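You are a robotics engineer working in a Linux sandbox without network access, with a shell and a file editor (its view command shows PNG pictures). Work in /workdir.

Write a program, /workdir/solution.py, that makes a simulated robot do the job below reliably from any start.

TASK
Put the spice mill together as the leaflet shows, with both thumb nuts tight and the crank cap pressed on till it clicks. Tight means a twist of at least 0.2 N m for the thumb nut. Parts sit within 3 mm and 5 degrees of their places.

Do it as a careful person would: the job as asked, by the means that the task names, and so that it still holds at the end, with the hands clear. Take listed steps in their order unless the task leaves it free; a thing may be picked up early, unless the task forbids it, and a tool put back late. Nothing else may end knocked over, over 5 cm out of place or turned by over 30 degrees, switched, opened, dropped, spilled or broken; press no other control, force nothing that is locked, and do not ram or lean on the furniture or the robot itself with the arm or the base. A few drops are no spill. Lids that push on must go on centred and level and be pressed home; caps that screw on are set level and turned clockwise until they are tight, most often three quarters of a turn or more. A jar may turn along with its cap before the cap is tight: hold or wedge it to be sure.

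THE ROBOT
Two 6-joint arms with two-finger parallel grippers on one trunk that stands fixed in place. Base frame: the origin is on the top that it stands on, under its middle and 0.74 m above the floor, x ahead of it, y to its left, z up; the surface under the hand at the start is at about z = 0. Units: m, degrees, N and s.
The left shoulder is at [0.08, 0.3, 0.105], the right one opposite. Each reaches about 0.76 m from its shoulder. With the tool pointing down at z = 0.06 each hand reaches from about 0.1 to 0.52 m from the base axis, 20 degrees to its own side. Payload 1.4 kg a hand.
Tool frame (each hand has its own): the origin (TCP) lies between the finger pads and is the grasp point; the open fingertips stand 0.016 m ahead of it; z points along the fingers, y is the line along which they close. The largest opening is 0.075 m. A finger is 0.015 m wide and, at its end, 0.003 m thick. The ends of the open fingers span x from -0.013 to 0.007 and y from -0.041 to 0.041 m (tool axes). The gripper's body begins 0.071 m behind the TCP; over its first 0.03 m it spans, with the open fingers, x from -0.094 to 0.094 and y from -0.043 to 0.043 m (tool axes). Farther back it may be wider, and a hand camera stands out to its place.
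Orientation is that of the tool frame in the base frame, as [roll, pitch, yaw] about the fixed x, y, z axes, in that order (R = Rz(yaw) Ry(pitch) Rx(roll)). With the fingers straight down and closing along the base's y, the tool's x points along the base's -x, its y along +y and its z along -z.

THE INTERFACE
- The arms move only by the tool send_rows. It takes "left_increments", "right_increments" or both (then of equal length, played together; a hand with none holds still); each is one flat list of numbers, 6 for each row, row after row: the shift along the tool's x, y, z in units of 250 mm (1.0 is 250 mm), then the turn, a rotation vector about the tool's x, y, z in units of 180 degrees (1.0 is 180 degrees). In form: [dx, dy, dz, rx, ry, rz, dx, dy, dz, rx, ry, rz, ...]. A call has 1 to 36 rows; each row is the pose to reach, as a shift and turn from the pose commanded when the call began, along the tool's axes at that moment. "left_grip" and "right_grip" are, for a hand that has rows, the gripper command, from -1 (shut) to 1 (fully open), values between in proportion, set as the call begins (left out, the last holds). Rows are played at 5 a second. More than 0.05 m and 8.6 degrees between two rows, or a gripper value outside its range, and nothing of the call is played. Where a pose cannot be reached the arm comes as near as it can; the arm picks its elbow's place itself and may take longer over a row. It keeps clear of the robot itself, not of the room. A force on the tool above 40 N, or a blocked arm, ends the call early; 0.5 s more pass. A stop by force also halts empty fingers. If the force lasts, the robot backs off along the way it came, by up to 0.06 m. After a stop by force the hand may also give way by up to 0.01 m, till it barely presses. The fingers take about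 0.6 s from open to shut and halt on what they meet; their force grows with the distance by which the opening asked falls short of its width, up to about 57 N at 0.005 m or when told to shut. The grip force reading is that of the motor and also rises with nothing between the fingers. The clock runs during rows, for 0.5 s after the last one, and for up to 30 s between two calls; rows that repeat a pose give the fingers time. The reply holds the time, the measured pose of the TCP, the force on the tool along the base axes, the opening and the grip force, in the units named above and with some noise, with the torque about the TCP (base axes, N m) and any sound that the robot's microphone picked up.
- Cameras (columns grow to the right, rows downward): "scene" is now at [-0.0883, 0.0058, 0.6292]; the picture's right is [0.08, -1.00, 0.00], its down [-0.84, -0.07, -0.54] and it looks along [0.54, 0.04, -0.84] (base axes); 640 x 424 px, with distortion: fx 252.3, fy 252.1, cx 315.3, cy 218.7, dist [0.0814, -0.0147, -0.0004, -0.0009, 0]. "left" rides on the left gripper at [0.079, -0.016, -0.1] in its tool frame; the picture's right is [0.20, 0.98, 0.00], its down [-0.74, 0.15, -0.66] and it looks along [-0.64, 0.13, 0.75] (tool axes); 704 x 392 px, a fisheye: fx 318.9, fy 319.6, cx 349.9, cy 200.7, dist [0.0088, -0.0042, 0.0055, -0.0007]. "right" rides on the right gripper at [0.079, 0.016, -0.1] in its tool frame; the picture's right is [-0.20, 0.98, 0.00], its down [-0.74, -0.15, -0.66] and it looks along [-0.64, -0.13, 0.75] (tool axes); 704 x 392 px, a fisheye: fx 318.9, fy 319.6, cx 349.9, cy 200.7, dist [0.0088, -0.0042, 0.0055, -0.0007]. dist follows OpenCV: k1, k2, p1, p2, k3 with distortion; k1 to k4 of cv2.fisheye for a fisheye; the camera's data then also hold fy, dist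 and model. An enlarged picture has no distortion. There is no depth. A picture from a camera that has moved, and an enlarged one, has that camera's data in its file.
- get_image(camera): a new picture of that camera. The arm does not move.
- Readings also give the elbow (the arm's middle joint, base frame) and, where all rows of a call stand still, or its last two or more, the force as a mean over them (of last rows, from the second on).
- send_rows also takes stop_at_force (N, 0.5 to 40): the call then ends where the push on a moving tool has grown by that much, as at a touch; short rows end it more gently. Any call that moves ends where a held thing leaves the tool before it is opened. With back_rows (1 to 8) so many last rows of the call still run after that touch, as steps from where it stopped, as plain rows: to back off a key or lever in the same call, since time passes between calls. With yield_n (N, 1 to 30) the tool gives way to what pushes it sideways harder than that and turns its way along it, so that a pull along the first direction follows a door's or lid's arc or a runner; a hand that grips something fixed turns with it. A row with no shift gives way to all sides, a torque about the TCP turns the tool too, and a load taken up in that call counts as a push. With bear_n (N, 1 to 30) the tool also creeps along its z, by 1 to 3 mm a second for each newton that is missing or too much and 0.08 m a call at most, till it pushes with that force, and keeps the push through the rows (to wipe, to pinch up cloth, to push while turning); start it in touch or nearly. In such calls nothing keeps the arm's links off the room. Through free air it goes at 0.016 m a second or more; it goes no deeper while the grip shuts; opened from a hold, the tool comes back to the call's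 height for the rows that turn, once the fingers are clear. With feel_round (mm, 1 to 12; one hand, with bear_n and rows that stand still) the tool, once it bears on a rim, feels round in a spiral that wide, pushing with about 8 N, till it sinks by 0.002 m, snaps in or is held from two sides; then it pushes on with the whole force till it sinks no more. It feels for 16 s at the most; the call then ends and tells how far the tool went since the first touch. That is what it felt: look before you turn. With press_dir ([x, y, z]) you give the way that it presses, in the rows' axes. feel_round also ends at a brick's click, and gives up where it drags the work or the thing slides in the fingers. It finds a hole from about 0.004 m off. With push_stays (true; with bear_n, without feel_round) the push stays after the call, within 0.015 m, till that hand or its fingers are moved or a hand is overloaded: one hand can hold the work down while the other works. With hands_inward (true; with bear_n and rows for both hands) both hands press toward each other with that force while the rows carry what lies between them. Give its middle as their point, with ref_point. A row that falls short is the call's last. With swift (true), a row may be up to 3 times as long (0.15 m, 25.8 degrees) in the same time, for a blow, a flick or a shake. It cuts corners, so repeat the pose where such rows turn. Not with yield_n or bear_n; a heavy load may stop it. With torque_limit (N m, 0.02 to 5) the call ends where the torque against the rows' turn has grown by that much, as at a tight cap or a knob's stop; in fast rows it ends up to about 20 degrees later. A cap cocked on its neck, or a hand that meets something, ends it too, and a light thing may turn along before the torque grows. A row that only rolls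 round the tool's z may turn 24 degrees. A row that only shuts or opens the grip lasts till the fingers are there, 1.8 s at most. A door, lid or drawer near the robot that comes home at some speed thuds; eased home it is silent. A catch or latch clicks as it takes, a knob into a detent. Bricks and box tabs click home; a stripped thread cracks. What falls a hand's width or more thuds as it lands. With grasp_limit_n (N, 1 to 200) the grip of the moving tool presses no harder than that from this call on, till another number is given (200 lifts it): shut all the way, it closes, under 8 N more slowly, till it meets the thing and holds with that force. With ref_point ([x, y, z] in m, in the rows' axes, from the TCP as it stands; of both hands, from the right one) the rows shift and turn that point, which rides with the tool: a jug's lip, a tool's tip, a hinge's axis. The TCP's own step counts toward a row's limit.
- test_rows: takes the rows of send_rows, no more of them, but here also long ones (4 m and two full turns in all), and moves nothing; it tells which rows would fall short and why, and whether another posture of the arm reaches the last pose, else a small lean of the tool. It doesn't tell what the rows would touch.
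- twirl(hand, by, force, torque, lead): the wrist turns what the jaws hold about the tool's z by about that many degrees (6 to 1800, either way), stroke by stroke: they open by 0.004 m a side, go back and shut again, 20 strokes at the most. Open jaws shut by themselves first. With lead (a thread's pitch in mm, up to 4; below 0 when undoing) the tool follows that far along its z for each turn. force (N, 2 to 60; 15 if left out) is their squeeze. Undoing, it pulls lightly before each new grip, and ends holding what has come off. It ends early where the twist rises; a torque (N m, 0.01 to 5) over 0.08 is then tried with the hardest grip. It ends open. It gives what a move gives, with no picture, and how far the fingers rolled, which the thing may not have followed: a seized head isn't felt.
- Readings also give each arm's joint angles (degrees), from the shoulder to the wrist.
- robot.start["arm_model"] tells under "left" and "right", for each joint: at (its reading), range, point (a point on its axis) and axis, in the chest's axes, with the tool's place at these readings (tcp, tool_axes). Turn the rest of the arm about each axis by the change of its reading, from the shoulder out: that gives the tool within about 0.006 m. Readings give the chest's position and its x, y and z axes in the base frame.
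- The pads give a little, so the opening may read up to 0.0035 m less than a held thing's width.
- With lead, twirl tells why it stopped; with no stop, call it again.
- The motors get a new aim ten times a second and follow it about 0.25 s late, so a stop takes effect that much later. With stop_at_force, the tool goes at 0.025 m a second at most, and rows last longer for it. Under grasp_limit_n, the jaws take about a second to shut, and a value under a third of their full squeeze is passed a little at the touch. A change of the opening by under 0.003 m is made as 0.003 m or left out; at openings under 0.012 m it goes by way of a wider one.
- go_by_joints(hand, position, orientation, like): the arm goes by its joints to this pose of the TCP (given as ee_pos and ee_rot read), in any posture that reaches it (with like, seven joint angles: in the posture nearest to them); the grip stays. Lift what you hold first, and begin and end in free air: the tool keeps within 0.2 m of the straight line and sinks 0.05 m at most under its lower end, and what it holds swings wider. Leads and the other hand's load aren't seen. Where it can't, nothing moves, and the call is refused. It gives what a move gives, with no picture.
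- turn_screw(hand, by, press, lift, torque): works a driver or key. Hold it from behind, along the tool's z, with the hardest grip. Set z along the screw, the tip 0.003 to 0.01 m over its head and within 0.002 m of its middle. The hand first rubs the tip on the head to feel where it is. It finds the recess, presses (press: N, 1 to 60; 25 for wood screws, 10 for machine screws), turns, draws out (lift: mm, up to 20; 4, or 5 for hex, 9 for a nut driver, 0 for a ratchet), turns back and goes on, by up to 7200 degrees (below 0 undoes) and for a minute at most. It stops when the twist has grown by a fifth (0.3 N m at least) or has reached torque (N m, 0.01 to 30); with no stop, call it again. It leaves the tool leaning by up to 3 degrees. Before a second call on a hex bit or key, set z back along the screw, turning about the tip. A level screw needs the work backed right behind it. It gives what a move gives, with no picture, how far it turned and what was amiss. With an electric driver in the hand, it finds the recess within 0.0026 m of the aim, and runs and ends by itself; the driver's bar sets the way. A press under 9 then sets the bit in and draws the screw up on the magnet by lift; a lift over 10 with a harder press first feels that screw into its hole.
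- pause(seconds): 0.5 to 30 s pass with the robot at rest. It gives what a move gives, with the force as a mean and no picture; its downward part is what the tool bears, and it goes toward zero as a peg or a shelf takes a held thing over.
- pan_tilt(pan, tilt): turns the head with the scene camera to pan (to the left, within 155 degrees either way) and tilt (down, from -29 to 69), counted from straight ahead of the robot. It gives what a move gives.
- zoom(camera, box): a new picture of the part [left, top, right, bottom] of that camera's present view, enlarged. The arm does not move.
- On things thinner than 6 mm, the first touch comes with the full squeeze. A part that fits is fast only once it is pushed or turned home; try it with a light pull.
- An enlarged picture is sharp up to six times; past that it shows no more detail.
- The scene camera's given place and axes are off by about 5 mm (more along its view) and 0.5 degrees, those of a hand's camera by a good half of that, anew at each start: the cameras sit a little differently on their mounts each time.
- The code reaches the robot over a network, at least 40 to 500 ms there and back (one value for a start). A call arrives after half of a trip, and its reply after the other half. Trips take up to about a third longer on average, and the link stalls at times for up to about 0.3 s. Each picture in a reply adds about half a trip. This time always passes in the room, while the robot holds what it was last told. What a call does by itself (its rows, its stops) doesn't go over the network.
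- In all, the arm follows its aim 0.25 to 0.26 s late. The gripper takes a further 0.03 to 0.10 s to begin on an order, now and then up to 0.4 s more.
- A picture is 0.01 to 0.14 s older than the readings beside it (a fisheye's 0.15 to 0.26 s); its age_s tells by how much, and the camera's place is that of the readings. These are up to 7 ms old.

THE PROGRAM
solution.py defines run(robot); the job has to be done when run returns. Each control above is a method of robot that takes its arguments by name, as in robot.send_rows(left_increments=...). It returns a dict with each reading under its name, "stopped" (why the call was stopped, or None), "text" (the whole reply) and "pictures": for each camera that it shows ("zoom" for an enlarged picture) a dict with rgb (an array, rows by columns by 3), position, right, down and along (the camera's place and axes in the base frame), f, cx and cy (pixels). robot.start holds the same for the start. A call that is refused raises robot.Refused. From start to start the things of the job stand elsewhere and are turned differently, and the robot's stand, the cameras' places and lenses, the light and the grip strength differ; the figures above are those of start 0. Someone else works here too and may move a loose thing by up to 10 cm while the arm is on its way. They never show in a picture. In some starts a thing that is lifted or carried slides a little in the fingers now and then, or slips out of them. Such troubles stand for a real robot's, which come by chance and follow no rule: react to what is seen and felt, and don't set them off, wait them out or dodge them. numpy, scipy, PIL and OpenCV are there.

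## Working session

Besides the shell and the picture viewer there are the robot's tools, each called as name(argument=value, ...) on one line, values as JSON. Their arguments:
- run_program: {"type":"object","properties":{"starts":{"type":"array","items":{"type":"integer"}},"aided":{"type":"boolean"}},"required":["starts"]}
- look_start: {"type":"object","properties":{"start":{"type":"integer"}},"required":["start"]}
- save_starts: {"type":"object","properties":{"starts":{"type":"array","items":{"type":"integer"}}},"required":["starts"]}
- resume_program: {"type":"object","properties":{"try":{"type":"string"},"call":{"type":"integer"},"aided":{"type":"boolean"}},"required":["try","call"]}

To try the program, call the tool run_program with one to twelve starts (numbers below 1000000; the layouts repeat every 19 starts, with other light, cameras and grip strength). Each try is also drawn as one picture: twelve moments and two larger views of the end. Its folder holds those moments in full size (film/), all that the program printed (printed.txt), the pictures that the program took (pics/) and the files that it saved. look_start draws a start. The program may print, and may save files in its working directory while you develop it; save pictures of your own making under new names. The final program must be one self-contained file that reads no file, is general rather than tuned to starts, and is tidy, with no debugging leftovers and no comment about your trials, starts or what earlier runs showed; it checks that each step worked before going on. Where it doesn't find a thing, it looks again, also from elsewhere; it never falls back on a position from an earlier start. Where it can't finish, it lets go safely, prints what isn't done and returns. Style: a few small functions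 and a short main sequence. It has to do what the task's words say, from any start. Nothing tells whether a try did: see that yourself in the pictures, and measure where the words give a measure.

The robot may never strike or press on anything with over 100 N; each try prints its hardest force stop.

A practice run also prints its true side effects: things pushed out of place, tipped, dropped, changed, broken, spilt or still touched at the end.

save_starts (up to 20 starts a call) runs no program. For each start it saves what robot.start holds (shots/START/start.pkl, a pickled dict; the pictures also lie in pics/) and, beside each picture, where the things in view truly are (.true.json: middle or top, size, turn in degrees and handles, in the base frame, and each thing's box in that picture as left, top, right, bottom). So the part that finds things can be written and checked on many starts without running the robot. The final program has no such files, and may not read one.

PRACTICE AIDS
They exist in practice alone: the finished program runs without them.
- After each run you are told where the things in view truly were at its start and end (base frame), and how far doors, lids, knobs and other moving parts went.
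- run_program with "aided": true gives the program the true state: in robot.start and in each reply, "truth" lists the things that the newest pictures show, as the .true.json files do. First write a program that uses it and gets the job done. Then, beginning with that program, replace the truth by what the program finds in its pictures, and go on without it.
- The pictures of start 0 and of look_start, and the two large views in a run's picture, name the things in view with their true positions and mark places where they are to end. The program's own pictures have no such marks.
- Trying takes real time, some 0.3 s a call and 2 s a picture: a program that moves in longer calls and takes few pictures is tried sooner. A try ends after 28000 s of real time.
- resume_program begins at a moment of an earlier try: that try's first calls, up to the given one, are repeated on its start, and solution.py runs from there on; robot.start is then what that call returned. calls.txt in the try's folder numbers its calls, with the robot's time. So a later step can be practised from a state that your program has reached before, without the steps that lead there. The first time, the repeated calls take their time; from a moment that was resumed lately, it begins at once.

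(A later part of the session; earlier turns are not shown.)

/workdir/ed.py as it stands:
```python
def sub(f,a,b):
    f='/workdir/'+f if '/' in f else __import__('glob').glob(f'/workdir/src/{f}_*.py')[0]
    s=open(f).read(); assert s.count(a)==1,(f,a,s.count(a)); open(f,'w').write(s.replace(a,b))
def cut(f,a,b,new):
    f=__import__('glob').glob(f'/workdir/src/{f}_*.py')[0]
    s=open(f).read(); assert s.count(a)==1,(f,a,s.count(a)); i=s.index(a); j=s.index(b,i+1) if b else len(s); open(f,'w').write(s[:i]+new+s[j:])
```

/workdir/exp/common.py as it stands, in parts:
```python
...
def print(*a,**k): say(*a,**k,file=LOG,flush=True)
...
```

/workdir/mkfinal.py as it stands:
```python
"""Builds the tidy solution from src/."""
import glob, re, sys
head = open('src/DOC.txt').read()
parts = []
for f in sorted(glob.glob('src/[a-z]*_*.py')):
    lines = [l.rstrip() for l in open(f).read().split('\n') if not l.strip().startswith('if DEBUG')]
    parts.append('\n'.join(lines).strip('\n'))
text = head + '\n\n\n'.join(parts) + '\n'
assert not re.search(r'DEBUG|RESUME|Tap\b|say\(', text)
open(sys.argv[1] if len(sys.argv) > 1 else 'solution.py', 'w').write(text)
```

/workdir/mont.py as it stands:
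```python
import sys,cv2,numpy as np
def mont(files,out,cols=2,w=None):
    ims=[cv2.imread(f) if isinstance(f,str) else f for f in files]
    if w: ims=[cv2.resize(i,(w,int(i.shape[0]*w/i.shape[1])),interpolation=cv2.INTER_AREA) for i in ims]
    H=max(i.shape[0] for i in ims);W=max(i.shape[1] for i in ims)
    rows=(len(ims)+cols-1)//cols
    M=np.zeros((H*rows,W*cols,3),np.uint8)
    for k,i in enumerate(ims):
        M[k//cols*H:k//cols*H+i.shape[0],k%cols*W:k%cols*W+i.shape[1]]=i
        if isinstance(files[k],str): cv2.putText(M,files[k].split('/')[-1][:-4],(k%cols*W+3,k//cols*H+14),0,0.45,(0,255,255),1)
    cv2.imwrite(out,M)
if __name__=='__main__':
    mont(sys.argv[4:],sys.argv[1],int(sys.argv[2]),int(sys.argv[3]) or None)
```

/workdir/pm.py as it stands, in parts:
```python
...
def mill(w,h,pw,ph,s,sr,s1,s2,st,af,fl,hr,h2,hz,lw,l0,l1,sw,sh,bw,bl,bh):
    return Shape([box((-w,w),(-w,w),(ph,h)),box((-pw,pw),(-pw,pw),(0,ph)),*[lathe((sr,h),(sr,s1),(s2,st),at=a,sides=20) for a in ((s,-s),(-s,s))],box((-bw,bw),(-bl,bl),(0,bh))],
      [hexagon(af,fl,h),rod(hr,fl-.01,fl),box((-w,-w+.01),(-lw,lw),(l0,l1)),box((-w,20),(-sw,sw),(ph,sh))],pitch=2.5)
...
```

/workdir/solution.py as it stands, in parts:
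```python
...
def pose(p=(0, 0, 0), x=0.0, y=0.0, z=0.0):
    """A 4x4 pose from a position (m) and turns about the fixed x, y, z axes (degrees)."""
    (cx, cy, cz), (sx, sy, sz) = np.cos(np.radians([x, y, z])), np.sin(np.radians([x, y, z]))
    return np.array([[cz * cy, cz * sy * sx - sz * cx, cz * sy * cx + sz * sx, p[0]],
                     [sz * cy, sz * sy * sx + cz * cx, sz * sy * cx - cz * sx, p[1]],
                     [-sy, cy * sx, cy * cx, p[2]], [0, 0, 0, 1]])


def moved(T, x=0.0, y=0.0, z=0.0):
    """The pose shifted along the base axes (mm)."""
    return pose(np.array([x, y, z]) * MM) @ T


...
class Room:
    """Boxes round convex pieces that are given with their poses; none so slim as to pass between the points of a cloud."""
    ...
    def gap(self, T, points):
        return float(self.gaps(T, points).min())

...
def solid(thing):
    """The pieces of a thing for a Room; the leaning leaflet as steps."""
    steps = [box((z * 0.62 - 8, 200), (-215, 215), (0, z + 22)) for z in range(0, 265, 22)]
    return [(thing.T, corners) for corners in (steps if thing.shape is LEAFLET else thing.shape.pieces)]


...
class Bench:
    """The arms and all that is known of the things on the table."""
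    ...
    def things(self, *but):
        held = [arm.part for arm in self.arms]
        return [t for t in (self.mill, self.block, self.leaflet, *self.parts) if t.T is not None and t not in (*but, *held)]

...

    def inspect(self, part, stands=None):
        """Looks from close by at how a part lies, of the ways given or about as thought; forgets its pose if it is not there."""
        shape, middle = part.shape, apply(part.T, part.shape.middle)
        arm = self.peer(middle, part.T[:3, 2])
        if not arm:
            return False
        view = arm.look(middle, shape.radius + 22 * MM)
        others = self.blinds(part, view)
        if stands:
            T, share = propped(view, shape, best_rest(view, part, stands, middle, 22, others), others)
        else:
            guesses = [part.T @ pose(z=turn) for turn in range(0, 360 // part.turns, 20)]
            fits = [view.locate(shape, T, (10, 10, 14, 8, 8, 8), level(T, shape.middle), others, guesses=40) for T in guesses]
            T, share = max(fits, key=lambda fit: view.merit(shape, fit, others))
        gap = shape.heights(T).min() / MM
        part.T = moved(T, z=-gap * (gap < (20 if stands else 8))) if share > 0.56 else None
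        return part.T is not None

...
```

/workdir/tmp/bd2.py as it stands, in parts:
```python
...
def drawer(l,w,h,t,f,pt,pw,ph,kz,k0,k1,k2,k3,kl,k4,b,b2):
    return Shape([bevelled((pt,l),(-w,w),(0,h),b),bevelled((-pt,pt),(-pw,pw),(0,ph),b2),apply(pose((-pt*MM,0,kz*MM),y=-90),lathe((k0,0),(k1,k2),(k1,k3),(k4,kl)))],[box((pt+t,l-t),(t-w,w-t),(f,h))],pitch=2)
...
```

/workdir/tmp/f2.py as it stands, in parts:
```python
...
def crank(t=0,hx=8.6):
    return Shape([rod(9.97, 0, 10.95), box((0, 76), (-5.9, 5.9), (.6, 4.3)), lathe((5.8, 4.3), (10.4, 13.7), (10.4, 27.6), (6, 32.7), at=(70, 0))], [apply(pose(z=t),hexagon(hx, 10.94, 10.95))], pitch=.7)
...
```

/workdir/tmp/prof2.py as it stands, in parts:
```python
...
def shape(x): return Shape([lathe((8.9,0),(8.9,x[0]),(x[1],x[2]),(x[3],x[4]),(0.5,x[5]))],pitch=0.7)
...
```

run_program(starts=[109,110,111,112,113,114,115,116,117,118,119,120])

```text
start 109: the program ran to its end; ended at 1190 s after 818 calls; force stops 0; side effects: none; picture: runs/090_start109/film.png
truly, at the start (base frame, m): mill drawer middle [0.126, -0.058, 0.02], turned -30.0 degrees; ring burr middle [0.24, 0.163, 0.013], turned 7.0 degrees; burr spindle middle [0.38, 0.096, 0.063], turned -124.0 degrees; brass hopper middle [0.495, -0.263, 0.032], turned -109.0 degrees; mill crank middle [0.26, -0.382, 0.016], turned 83.0 degrees; thumb nut middle [0.464, -0.113, 0.009], turned 151.0 degrees; thumb nut middle [0.314, -0.471, 0.009], turned 89.0 degrees; crank cap middle [0.291, 0.179, 0.009], turned -86.0 degrees; spindle block middle [0.38, 0.096, 0.008], turned -124.0 degrees; leaflet middle [0.605, 0.186, 0.133], turned -91.0 degrees; wooden key middle [0.315, 0.711, 0.006], turned -87.0 degrees
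truly, at the end (base frame, m): mill drawer middle [0.29, -0.071, 0.029], turned -90.0 degrees; ring burr middle [0.324, -0.07, 0.073], turned -30.0 degrees; burr spindle middle [0.324, -0.07, 0.107], turned -148.0 degrees; brass hopper middle [0.324, -0.07, 0.106], turned -45.0 degrees; mill crank middle [0.326, -0.107, 0.157], turned -88.0 degrees; thumb nut middle [0.274, -0.019, 0.086], turned -39.0 degrees; thumb nut middle [0.376, -0.121, 0.086], turned 123.0 degrees; crank cap middle [0.324, -0.071, 0.162], turned -85.0 degrees
The mill is put together.

start 110: the program ran to its end; ended at 1706 s after 952 calls; force stops 2, the hardest at 40 N; side effects: none; picture: runs/090_start110/film.png
truly, at the start (base frame, m): mill drawer middle [0.173, 0.141, 0.02], turned 9.0 degrees; ring burr middle [0.173, -0.045, 0.013], turned 109.0 degrees; burr spindle middle [0.304, 0.264, 0.063], turned -118.0 degrees; brass hopper middle [0.504, -0.332, 0.032], turned -55.0 degrees; mill crank middle [0.288, -0.394, 0.016], turned -95.0 degrees; thumb nut middle [0.441, -0.153, 0.009], turned 111.0 degrees; thumb nut middle [0.322, 0.083, 0.009], turned 169.0 degrees; crank cap middle [0.227, 0.04, 0.009], turned 77.0 degrees; spindle block middle [0.304, 0.264, 0.008], turned -118.0 degrees; leaflet middle [0.602, 0.211, 0.133], turned -94.0 degrees; wooden key middle [0.315, 0.711, 0.006], turned -87.0 degrees
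truly, at the end (base frame, m): mill drawer middle [0.29, -0.071, 0.029], turned -90.0 degrees; ring burr middle [0.324, -0.07, 0.073], turned 90.0 degrees; burr spindle middle [0.325, -0.07, 0.107], turned -151.0 degrees; brass hopper middle [0.324, -0.07, 0.106], turned -46.0 degrees; mill crank middle [0.324, -0.106, 0.157], turned -91.0 degrees; thumb nut middle [0.274, -0.019, 0.086], turned -46.0 degrees; thumb nut middle [0.376, -0.121, 0.086], turned 142.0 degrees; crank cap middle [0.325, -0.07, 0.162], turned 75.0 degrees; spindle block middle [0.303, 0.265, 0.008], turned -118.0 degrees; leaflet middle [0.602, 0.211, 0.133], turned -94.0 degrees
Mishap: the thumb nut is not where it was.
Mishap: the right arm was stopped (stopped in row 5 (right hand): the held thing left the tool; the commanded pose is now the measured one).
Mishap: the right arm was stopped (stopped in row 5 (right hand): the held thing left the tool; the commanded pose is now the measured one).
Mishap: the right arm was stopped (stopped in row 4 (right hand): the force on the tool passed its limit at 40 N (the readings are from after the stop); the commanded pose is now the measured one).
Mishap: the right arm was stopped (stopped in row 5 (right hand): the held thing left the tool; the commanded pose is now the measured one).
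Mishap: the right arm was stopped (stopped in row 5 (right hand): the held thing left the tool; the commanded pose is now the measured one).
Mishap: the right arm was stopped (stopped in row 4 (right hand): the force on the tool passed its limit at 40 N (the readings are from after the stop); the commanded pose is now the measured one).
Mishap: the right arm was stopped (stopped in row 5 (right hand): the held thing left the tool; the commanded pose is now the measured one).
The mill is put together.

start 111: the program ran to its end; ended at 1459 s after 838 calls; force stops 0; side effects: none; picture: runs/090_start111/film.png
truly, at the start (base frame, m): mill drawer middle [0.256, 0.276, 0.02], turned 70.0 degrees; ring burr middle [0.171, -0.093, 0.013], turned 98.0 degrees; burr spindle middle [0.408, 0.189, 0.063], turned -101.0 degrees; brass hopper middle [0.434, -0.046, 0.032], turned -94.0 degrees; mill crank middle [0.261, -0.184, 0.016], turned 168.0 degrees; thumb nut middle [0.181, -0.399, 0.009], turned 149.0 degrees; thumb nut middle [0.266, -0.365, 0.009], turned -100.0 degrees; crank cap middle [0.415, -0.266, 0.009], turned -17.0 degrees; spindle block middle [0.408, 0.189, 0.008], turned -101.0 degrees; leaflet middle [0.607, 0.207, 0.133], turned -96.0 degrees; wooden key middle [0.315, 0.711, 0.006], turned -87.0 degrees
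truly, at the end (base frame, m): mill drawer middle [0.29, -0.07, 0.029], turned -90.0 degrees; ring burr middle [0.325, -0.07, 0.073], turned 90.0 degrees; burr spindle middle [0.324, -0.07, 0.107], turned -151.0 degrees; brass hopper middle [0.324, -0.07, 0.106], turned -45.0 degrees; mill crank middle [0.323, -0.107, 0.157], turned -92.0 degrees; thumb nut middle [0.274, -0.019, 0.086], turned -93.0 degrees; thumb nut middle [0.376, -0.121, 0.086], turned -126.0 degrees; crank cap middle [0.324, -0.071, 0.162], turned 24.0 degrees; spindle block middle [0.406, 0.19, 0.008], turned -101.0 degrees
Mishap: the left arm was stopped (stopped in row 7 (left hand): the held thing left the tool; the commanded pose is now the measured one).
Mishap: the ring burr is not where it was.
Mishap: the right arm was stopped (stopped in row 9 (right hand): the held thing left the tool; the commanded pose is now the measured one).
The mill is put together.

start 112: the program ran to its end; ended at 1366 s after 759 calls; force stops 0; side effects: none; picture: runs/090_start112/film.png
truly, at the start (base frame, m): mill drawer middle [0.213, 0.361, 0.02], turned -49.0 degrees; ring burr middle [0.162, 0.498, 0.013], turned -9.0 degrees; burr spindle middle [0.373, 0.367, 0.063], turned -98.0 degrees; brass hopper middle [0.188, -0.06, 0.032], turned 159.0 degrees; mill crank middle [0.153, 0.105, 0.016], turned -40.0 degrees; thumb nut middle [0.196, 0.183, 0.009], turned 143.0 degrees; thumb nut middle [0.532, 0.195, 0.009], turned -154.0 degrees; crank cap middle [0.437, 0.157, 0.009], turned -8.0 degrees; spindle block middle [0.373, 0.367, 0.008], turned -98.0 degrees; leaflet middle [0.58, 0.464, 0.133], turned -84.0 degrees
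truly, at the end (base frame, m): mill drawer middle [0.29, 0.18, 0.029], turned -90.0 degrees; ring burr middle [0.325, 0.18, 0.073], turned -90.0 degrees; burr spindle middle [0.324, 0.18, 0.107], turned -149.0 degrees; brass hopper middle [0.324, 0.18, 0.106], turned 135.0 degrees; mill crank middle [0.325, 0.143, 0.157], turned -89.0 degrees; thumb nut middle [0.274, 0.231, 0.086], turned -79.0 degrees; thumb nut middle [0.376, 0.129, 0.086], turned 177.0 degrees; crank cap middle [0.324, 0.179, 0.162], turned 63.0 degrees; spindle block middle [0.373, 0.367, 0.008], turned -98.0 degrees
The mill is put together.

start 113: the program ran to its end; ended at 1317 s after 786 calls; force stops 0; side effects: none; picture: runs/090_start113/film.png
truly, at the start (base frame, m): mill drawer middle [0.26, 0.234, 0.02], turned -92.0 degrees; ring burr middle [0.471, 0.164, 0.013], turned -175.0 degrees; burr spindle middle [0.472, 0.269, 0.063], turned -123.0 degrees; brass hopper middle [0.436, -0.17, 0.032], turned -156.0 degrees; mill crank middle [0.224, -0.214, 0.016], turned -151.0 degrees; thumb nut middle [0.188, -0.103, 0.009], turned 175.0 degrees; thumb nut middle [0.334, -0.296, 0.009], turned -64.0 degrees; crank cap middle [0.292, 0.116, 0.009], turned -115.0 degrees; spindle block middle [0.472, 0.269, 0.008], turned -123.0 degrees; leaflet middle [0.629, 0.18, 0.133], turned -90.0 degrees
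truly, at the end (base frame, m): mill drawer middle [0.29, -0.019, 0.029], turned -90.0 degrees; ring burr middle [0.325, -0.019, 0.073], turned 150.0 degrees; burr spindle middle [0.325, -0.02, 0.107], turned -150.0 degrees; brass hopper middle [0.325, -0.019, 0.106], turned 135.0 degrees; mill crank middle [0.324, -0.056, 0.157], turned -91.0 degrees; thumb nut middle [0.274, 0.031, 0.086], turned 168.0 degrees; thumb nut middle [0.376, -0.071, 0.086], turned -60.0 degrees; crank cap middle [0.325, -0.02, 0.162], turned -146.0 degrees
The mill is put together.

start 114: the program ran to its end; ended at 1578 s after 740 calls; force stops 0; side effects: none; picture: runs/090_start114/film.png
truly, at the start (base frame, m): mill drawer middle [0.131, 0.158, 0.02], turned -140.0 degrees; ring burr middle [0.183, 0.41, 0.013], turned 13.0 degrees; burr spindle middle [0.38, 0.508, 0.063], turned -83.0 degrees; brass hopper middle [0.539, -0.054, 0.032], turned 16.0 degrees; mill crank middle [0.138, 0.031, 0.016], turned -44.0 degrees; thumb nut middle [0.251, 0.034, 0.009], turned -29.0 degrees; thumb nut middle [0.133, -0.16, 0.009], turned -130.0 degrees; crank cap middle [0.415, 0.32, 0.009], turned -14.0 degrees; leaflet middle [0.581, 0.453, 0.133], turned -103.0 degrees; spindle block middle [0.38, 0.508, 0.008], turned -83.0 degrees
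truly, at the end (base frame, m): mill drawer middle [0.29, 0.179, 0.029], turned -89.0 degrees; ring burr middle [0.325, 0.18, 0.073], turned 30.0 degrees; burr spindle middle [0.324, 0.18, 0.107], turned -150.0 degrees; brass hopper middle [0.324, 0.18, 0.106], turned 135.0 degrees; mill crank middle [0.325, 0.143, 0.157], turned -90.0 degrees; thumb nut middle [0.376, 0.129, 0.086], turned -162.0 degrees; thumb nut middle [0.274, 0.231, 0.086], turned -99.0 degrees; crank cap middle [0.324, 0.18, 0.162], turned -55.0 degrees
Mishap: the hopper sits askew in the fingers.
Mishap: the right arm was stopped (stopped in row 1 (right hand): the held thing left the tool; the commanded pose is now the measured one).
The mill is put together.

start 115: the program ran to its end; ended at 1427 s after 886 calls; force stops 0; side effects: none; picture: runs/090_start115/film.png
truly, at the start (base frame, m): mill drawer middle [0.176, -0.065, 0.02], turned -177.0 degrees; ring burr middle [0.395, 0.071, 0.013], turned -12.0 degrees; burr spindle middle [0.254, 0.168, 0.063], turned -123.0 degrees; brass hopper middle [0.548, -0.31, 0.032], turned 50.0 degrees; mill crank middle [0.327, -0.386, 0.016], turned -93.0 degrees; thumb nut middle [0.464, 0.012, 0.009], turned 167.0 degrees; thumb nut middle [0.36, -0.204, 0.009], turned 98.0 degrees; crank cap middle [0.119, 0.124, 0.009], turned -164.0 degrees; spindle block middle [0.254, 0.168, 0.008], turned -123.0 degrees; leaflet middle [0.623, 0.175, 0.133], turned -90.0 degrees; wooden key middle [0.315, 0.711, 0.006], turned -87.0 degrees
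truly, at the end (base frame, m): mill drawer middle [0.29, -0.071, 0.029], turned -90.0 degrees; ring burr middle [0.325, -0.07, 0.073], turned -30.0 degrees; burr spindle middle [0.325, -0.07, 0.107], turned -151.0 degrees; brass hopper middle [0.325, -0.069, 0.106], turned -44.0 degrees; mill crank middle [0.324, -0.106, 0.157], turned -91.0 degrees; thumb nut middle [0.376, -0.121, 0.086], turned -151.0 degrees; thumb nut middle [0.274, -0.019, 0.086], turned -137.0 degrees; crank cap middle [0.325, -0.07, 0.162], turned 131.0 degrees
The mill is put together.

start 116: the program ran to its end; ended at 1211 s after 772 calls; force stops 0; side effects: none; picture: runs/090_start116/film.png
truly, at the start (base frame, m): mill drawer middle [0.189, -0.232, 0.02], turned -86.0 degrees; ring burr middle [0.473, 0.069, 0.013], turned -155.0 degrees; burr spindle middle [0.303, 0.144, 0.063], turned -112.0 degrees; brass hopper middle [0.334, -0.474, 0.032], turned -178.0 degrees; mill crank middle [0.255, -0.337, 0.016], turned 143.0 degrees; thumb nut middle [0.403, 0.06, 0.009], turned 9.0 degrees; thumb nut middle [0.199, -0.432, 0.009], turned 16.0 degrees; crank cap middle [0.104, 0.04, 0.009], turned -80.0 degrees; spindle block middle [0.303, 0.144, 0.008], turned -112.0 degrees; leaflet middle [0.629, 0.08, 0.133], turned -90.0 degrees; wooden key middle [0.315, 0.661, 0.006], turned -87.0 degrees; wooden key middle [0.2, 0.661, 0.006], turned -87.0 degrees; wooden key middle [0.315, 0.713, 0.006], turned -93.0 degrees
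truly, at the end (base frame, m): mill drawer middle [0.29, -0.121, 0.029], turned -90.0 degrees; ring burr middle [0.325, -0.12, 0.073], turned 150.0 degrees; burr spindle middle [0.324, -0.12, 0.107], turned -152.0 degrees; brass hopper middle [0.324, -0.12, 0.106], turned -45.0 degrees; mill crank middle [0.323, -0.157, 0.157], turned -92.0 degrees; thumb nut middle [0.376, -0.171, 0.086], turned 32.0 degrees; thumb nut middle [0.274, -0.069, 0.086], turned 172.0 degrees; crank cap middle [0.324, -0.121, 0.163], turned -15.0 degrees; spindle block middle [0.303, 0.144, 0.008], turned -112.0 degrees
The mill is put together.

start 117: the program ran to its end; ended at 1427 s after 815 calls; force stops 0; side effects: none; picture: runs/090_start117/film.png
truly, at the start (base frame, m): mill drawer middle [0.306, 0.155, 0.02], turned -95.0 degrees; ring burr middle [0.147, 0.193, 0.013], turned -107.0 degrees; burr spindle middle [0.334, 0.295, 0.063], turned -103.0 degrees; brass hopper middle [0.427, -0.169, 0.032], turned 39.0 degrees; mill crank middle [0.198, -0.121, 0.016], turned -44.0 degrees; thumb nut middle [0.211, 0.078, 0.009], turned 63.0 degrees; thumb nut middle [0.42, -0.364, 0.009], turned -179.0 degrees; crank cap middle [0.255, 0.261, 0.009], turned 131.0 degrees; spindle block middle [0.334, 0.295, 0.008], turned -103.0 degrees; leaflet middle [0.578, 0.182, 0.133], turned -97.0 degrees
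truly, at the end (base frame, m): mill drawer middle [0.29, -0.021, 0.029], turned -90.0 degrees; ring burr middle [0.325, -0.02, 0.073], turned -30.0 degrees; burr spindle middle [0.324, -0.02, 0.107], turned -151.0 degrees; brass hopper middle [0.324, -0.02, 0.106], turned 135.0 degrees; mill crank middle [0.325, -0.056, 0.157], turned -90.0 degrees; thumb nut middle [0.274, 0.031, 0.086], turned 26.0 degrees; thumb nut middle [0.376, -0.071, 0.086], turned -161.0 degrees; crank cap middle [0.324, -0.02, 0.162], turned 27.0 degrees; spindle block middle [0.333, 0.295, 0.008], turned -103.0 degrees; leaflet middle [0.578, 0.182, 0.133], turned -97.0 degrees
Mishap: the crank does not point as the leaflet shows.
The mill is put together.

start 118: the program ran to its end; ended at 1267 s after 763 calls; force stops 0; side effects: none; picture: runs/090_start118/film.png
truly, at the start (base frame, m): mill drawer middle [0.196, 0.217, 0.02], turned -65.0 degrees; ring burr middle [0.447, 0.143, 0.013], turned 158.0 degrees; burr spindle middle [0.33, 0.256, 0.063], turned -126.0 degrees; brass hopper middle [0.431, -0.231, 0.032], turned -36.0 degrees; mill crank middle [0.103, -0.04, 0.016], turned -81.0 degrees; thumb nut middle [0.461, 0.038, 0.009], turned 178.0 degrees; thumb nut middle [0.229, -0.282, 0.009], turned -41.0 degrees; crank cap middle [0.471, 0.28, 0.009], turned 76.0 degrees; spindle block middle [0.33, 0.256, 0.008], turned -126.0 degrees; leaflet middle [0.629, 0.18, 0.133], turned -90.0 degrees
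truly, at the end (base frame, m): mill drawer middle [0.29, -0.02, 0.029], turned -90.0 degrees; ring burr middle [0.324, -0.02, 0.073], turned -30.0 degrees; burr spindle middle [0.325, -0.02, 0.107], turned -151.0 degrees; brass hopper middle [0.325, -0.02, 0.106], turned -45.0 degrees; mill crank middle [0.325, -0.057, 0.157], turned -91.0 degrees; thumb nut middle [0.274, 0.031, 0.086], turned -66.0 degrees; thumb nut middle [0.376, -0.071, 0.086], turned -92.0 degrees; crank cap middle [0.325, -0.021, 0.163], turned 13.0 degrees; spindle block middle [0.329, 0.257, 0.008], turned -126.0 degrees
Mishap: the crank is not where it was.
The mill is put together.

start 119: the program ran to its end; ended at 1811 s after 994 calls; force stops 0; side effects: none; picture: runs/090_start119/film.png
truly, at the start (base frame, m): mill drawer middle [0.265, 0.249, 0.02], turned 51.0 degrees; ring burr middle [0.394, 0.219, 0.013], turned 26.0 degrees; burr spindle middle [0.404, 0.353, 0.063], turned -81.0 degrees; brass hopper middle [0.508, -0.064, 0.032], turned 172.0 degrees; mill crank middle [0.32, -0.206, 0.016], turned 107.0 degrees; thumb nut middle [0.422, -0.216, 0.009], turned 41.0 degrees; thumb nut middle [0.145, 0.078, 0.009], turned -143.0 degrees; crank cap middle [0.252, 0.363, 0.009], turned -148.0 degrees; spindle block middle [0.404, 0.353, 0.008], turned -81.0 degrees; leaflet middle [0.617, 0.261, 0.133], turned -91.0 degrees
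truly, at the end (base frame, m): mill drawer middle [0.29, 0.031, 0.029], turned -90.0 degrees; ring burr middle [0.324, 0.03, 0.073], turned -30.0 degrees; burr spindle middle [0.325, 0.029, 0.107], turned -149.0 degrees; brass hopper middle [0.325, 0.03, 0.106], turned 135.0 degrees; mill crank middle [0.325, -0.007, 0.157], turned -89.0 degrees; thumb nut middle [0.376, -0.021, 0.086], turned 54.0 degrees; thumb nut middle [0.274, 0.081, 0.086], turned 175.0 degrees; crank cap middle [0.325, 0.029, 0.163], turned 28.0 degrees; spindle block middle [0.404, 0.353, 0.008], turned -81.0 degrees; leaflet middle [0.617, 0.261, 0.133], turned -91.0 degrees
Mishap: the left arm was stopped (stopped in row 25 (left hand): the held thing left the tool; the commanded pose is now the measured one).
Mishap: the left arm was stopped (stopped in row 8 (left hand): the held thing left the tool; the commanded pose is now the measured one).
The mill is put together.

start 120: the program ran to its end; ended at 1532 s after 975 calls; force stops 0; side effects: none; picture: runs/090_start120/film.png
truly, at the start (base frame, m): mill drawer middle [0.306, -0.135, 0.02], turned 172.0 degrees; ring burr middle [0.189, 0.176, 0.013], turned -114.0 degrees; burr spindle middle [0.346, 0.315, 0.063], turned -105.0 degrees; brass hopper middle [0.284, -0.32, 0.032], turned -45.0 degrees; mill crank middle [0.53, -0.105, 0.016], turned -91.0 degrees; thumb nut middle [0.417, -0.101, 0.009], turned 31.0 degrees; thumb nut middle [0.335, 0.177, 0.009], turned -155.0 degrees; crank cap middle [0.454, 0.097, 0.009], turned 57.0 degrees; spindle block middle [0.346, 0.315, 0.008], turned -105.0 degrees; leaflet middle [0.603, 0.244, 0.133], turned -94.0 degrees
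truly, at the end (base frame, m): mill drawer middle [0.29, 0.03, 0.029], turned -90.0 degrees; ring burr middle [0.325, 0.03, 0.073], turned -30.0 degrees; burr spindle middle [0.325, 0.03, 0.107], turned -150.0 degrees; brass hopper middle [0.325, 0.031, 0.106], turned -45.0 degrees; mill crank middle [0.325, -0.006, 0.157], turned -90.0 degrees; thumb nut middle [0.274, 0.081, 0.086], turned -41.0 degrees; thumb nut middle [0.376, -0.021, 0.086], turned -162.0 degrees; crank cap middle [0.325, 0.03, 0.162], turned 47.0 degrees; spindle block middle [0.345, 0.315, 0.008], turned -105.0 degrees
The mill is put together.
```

```bash
cd /workdir; cp solution.py old/final_090.py; rm -rf old/src_090; cp -r src old/src_090; grep go_by runs/090_start110/calls.txt | tr '\n' ';'; echo; ls runs/090_start110/pics | grep png | sort -V | tr '\n' ' ' | sed 's/\.png//g; s/_zoom/z/g'
```

```text
5 10.0 s go_by_joints;9 15.8 s go_by_joints;494 809.8 s go_by_joints;496 814.9 s go_by_joints;525 873.4 s go_by_joints;527 878.0 s go_by_joints;556 939.2 s go_by_joints;558 944.3 s go_by_joints;581 992.6 s go_by_joints;586 1000.6 s go_by_joints;588 1004.3 s go_by_joints;615 1060.6 s go_by_joints;617 1065.3 s go_by_joints;648 1134.0 s go_by_joints;650 1138.7 s go_by_joints;679 1207.2 s go_by_joints;681 1212.3 s go_by_joints;
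000_left 000_right 000_scene 007z 012z 015_scene 016z 017_scene 018_scene 019_scene 020z 021z 022z 023z 025z 026z 027z 028z 030z 033_left 034z 037_left 038z 041_left 042z 045_left 046z 050_right 051z 054_right 055z 058_right 059z 063_right 064z 067_scene 068_scene 069z 072_right 073z 074z 077_right 078z 079z 082z 084z 089z 092z 101z 103z 115z 117z 120z 121z 130z 133z 135z 136z 137z 154z 165z 166z 169_scene 171z 173z 178z 180z 181z 185z 193z 197z 205z 206z 208_scene 210z 212z 222z 224z 225z 234z 241z 242z 251z 257z 258z 260_scene 262z 264z 271z 274z 275z 278z 283z 286z 291z 292z 295z 302z 312z 313z 315_scene 317z 319z 329z 332z 333z 337z 339z 347z 348z 351z 353z 357z 359z 365z 367z 374z 376z 383z 385z 393z 395z 402z 404z 410z 412z 419z 421z 428z 430z 438z 440z 447z 449z 456z 458z 465z 467z 474z 476z 483z 485z 493z 495z 501z 503z 509z 511z 519z 521z 528z 530z 532z 536z 537z 539_scene 541z 546_scene 547_scene 548z 549z 551z 554z 557z 560z 562z 570z 578_scene 579_scene 580z 581z 583z 586z 589z 592z 594z 602z 610_scene 611_scene 612z 614z 617z 620z 623z 625z 629z 641_scene 642_scene 643z 645z 648z 651z 654z 656z 662z 671_scene 672_scene 673z 675z 678z 681z 684z 686z 697z 705_scene 706_scene 707z 708z 710z 713z 716z 719z 721z 728z 737_scene 738_scene 739z 740z 742z 745z 748z 751_right 752z 754_right 756_right 757z 759z 761z 763z 774z 776z 777z 784z 788z 798z 799z 801z 804z 807z 809z 815z 817z 823z 825z 831z 833z 839z 841z 848z 850z 856z 858z 864z 866z 872z 874z 880z 882z 888z 890z 897z 899z 905z 907z 913z 915z 917z 921z 922z 924_scene 926z 928z 933z 935z 936z 938z 939z 946z 953z 964z 965z 968_scene 970z 972z 981z 983z 984z 985z 986z 994z 998z 1000z 1010z 1011z 
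```

View /workdir/runs/090_start110/film.png

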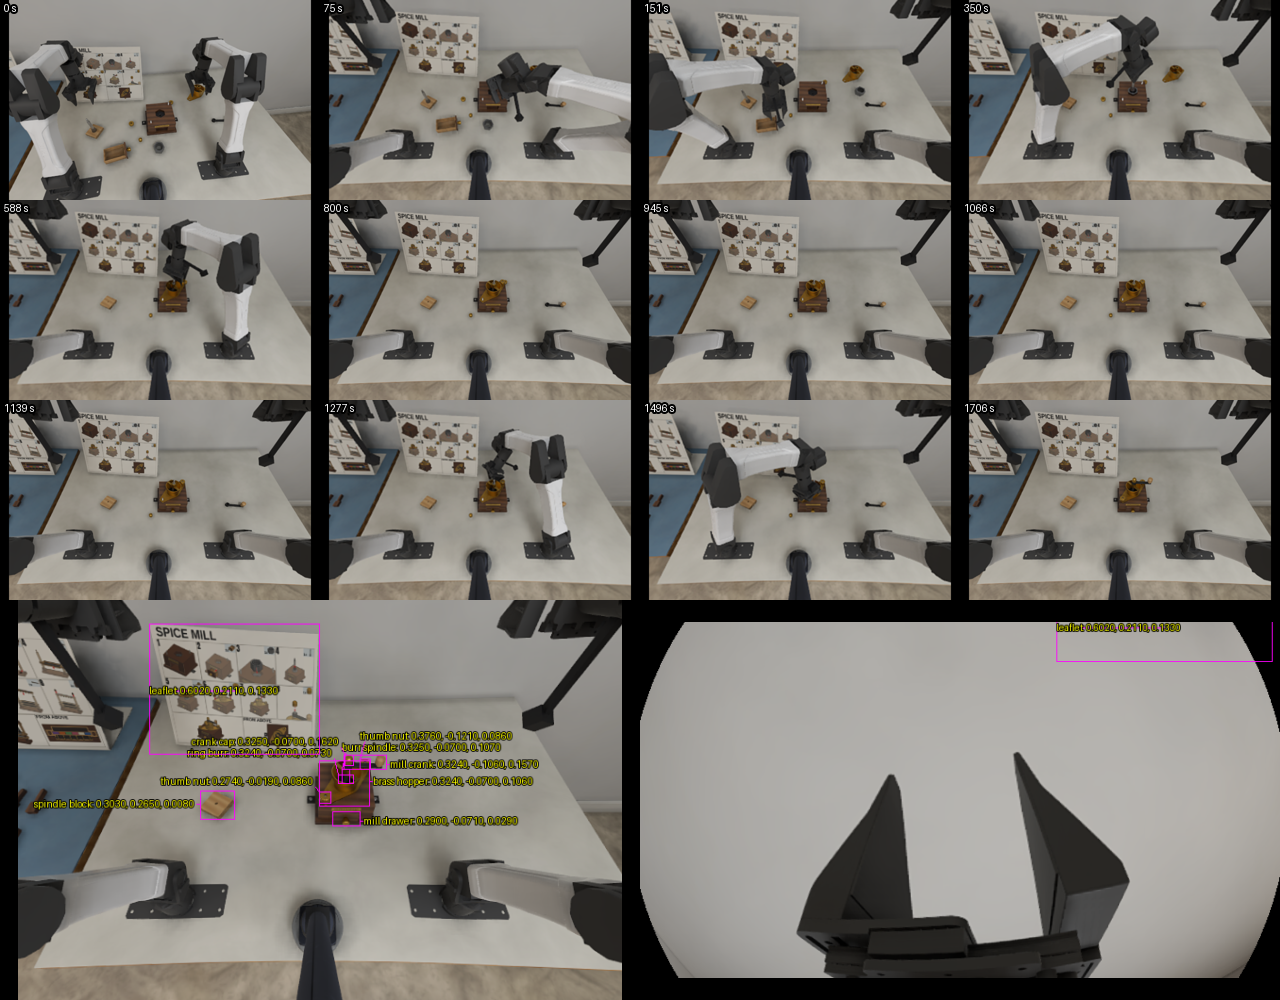

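```bash
cd /workdir && P=runs/090_start110/pics; python3 mont.py /tmp/m.png 4 380 $P/315_scene.png $P/539_scene.png $P/541_zoom.png $P/547_scene.png $P/548_zoom.png $P/549_zoom.png $P/551_zoom.png $P/554_zoom.png $P/557_zoom.png $P/560_zoom.png $P/562_zoom.png $P/570_zoom.png $P/745_zoom.png $P/748_zoom.png $P/757_zoom.png $P/759_zoom.png
```

```text
(no output)
```

View /tmp/m.png

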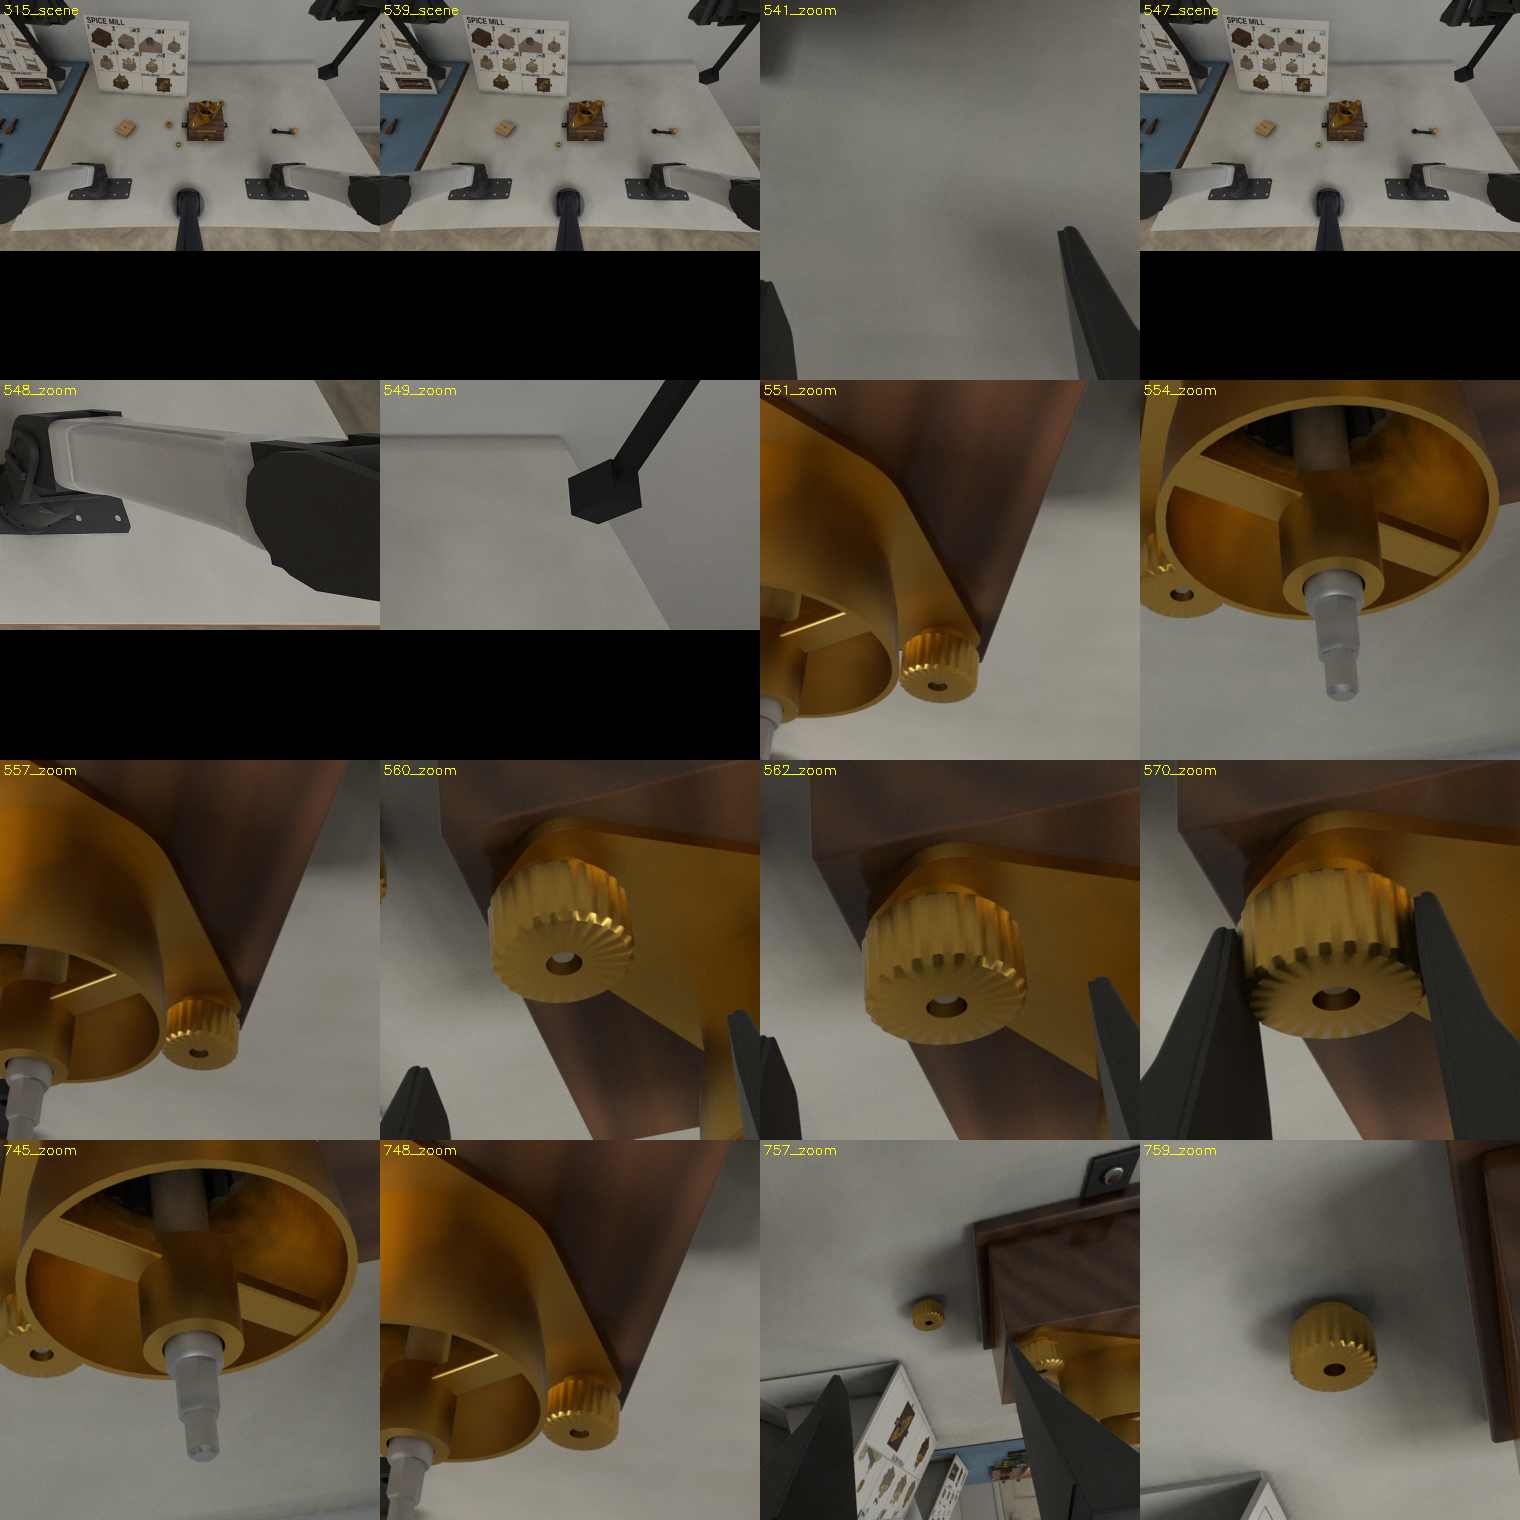

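```bash
cd /workdir && python3 - <<'E'
from ed import *
sub('i','''    def inspect(self, part, stands=None):''','''    def mistaken(self, part, T):
        """Whether a small part at T would lie inside another part, so that it is the other one that was seen."""
        pieces = [piece for other in self.things(part, self.spindle, self.leaflet, self.mill) for piece in solid(other)]
        return part.shape.small and bool(pieces) and Room(pieces).gap(T, part.shape.middle[None]) < 3

    def inspect(self, part, stands=None):''')
sub('i','''if share > 0.56 else None
        return part.T is not None''','''if share > 0.56 and not self.mistaken(part, T) else None
        return part.T is not None''')
E
python3 mkfinal.py; awk 'length>140' solution.py; python3 - <<'E'
import sys; sys.path.insert(0,'/workdir')
import solution as S
from solution import *
S.Arm=lambda *a:type('A',(),{'part':None})()
b=Bench(None); b.mill.T=pose((0.325,-0.07,0)); b.block.T=pose((0.3,0.26,0))
for p in b.parts[:5]: p.T=b.mill.T@p.seat; p.fitted=True
b.drawer.T=b.drawer.T@pose((0.0483,0,0))
b.crank.T=pose((0.29,-0.39,0)); b.parts[7].T=pose((0.227,0.04,0))
n=b.nuts[1]; cap=b.parts[7]
for name,part,T in [('first nut',n,b.nuts[0].T),('first nut off by 8',n,moved(b.nuts[0].T,6,5,-3)),('own stud',n,moved(b.mill.T@n.seat,z=4)),('own seat',n,b.mill.T@n.seat),
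  ('on mill corner',n,b.mill.T@pose((0.05,0.05,0.0732))),('on cup',n,b.mill.T@pose((0.022,0,0.1213))),('boss',n,b.mill.T@pose((0,0,0.1213))),('table',n,pose((0.45,-0.1,0))),('is cap',n,cap.T),('beside cap',n,moved(cap.T,22)),
  ('by drawer',n,b.mill.T@pose((-0.095,0.03,0))),('cap=nut',cap,b.nuts[0].T),('cap on tip',cap,b.mill.T@cap.seat),('cap=knob',cap,b.crank.T@pose((0.07,0,0.012))),('cap by crank',cap,b.crank.T@pose((0.04,0.016,0)))]:
    print(name,b.mistaken(part,T))
for p in b.parts[1:5]: p.T=None
print('ring on seat',b.mistaken(b.parts[1],b.mill.T@b.parts[1].seat))
E
```

```text
first nut True
first nut off by 8 True
own stud False
own seat False
on mill corner False
on cup False
boss True
table False
is cap True
beside cap False
by drawer False
cap=nut True
cap on tip False
cap=knob True
cap by crank False
ring on seat False
```

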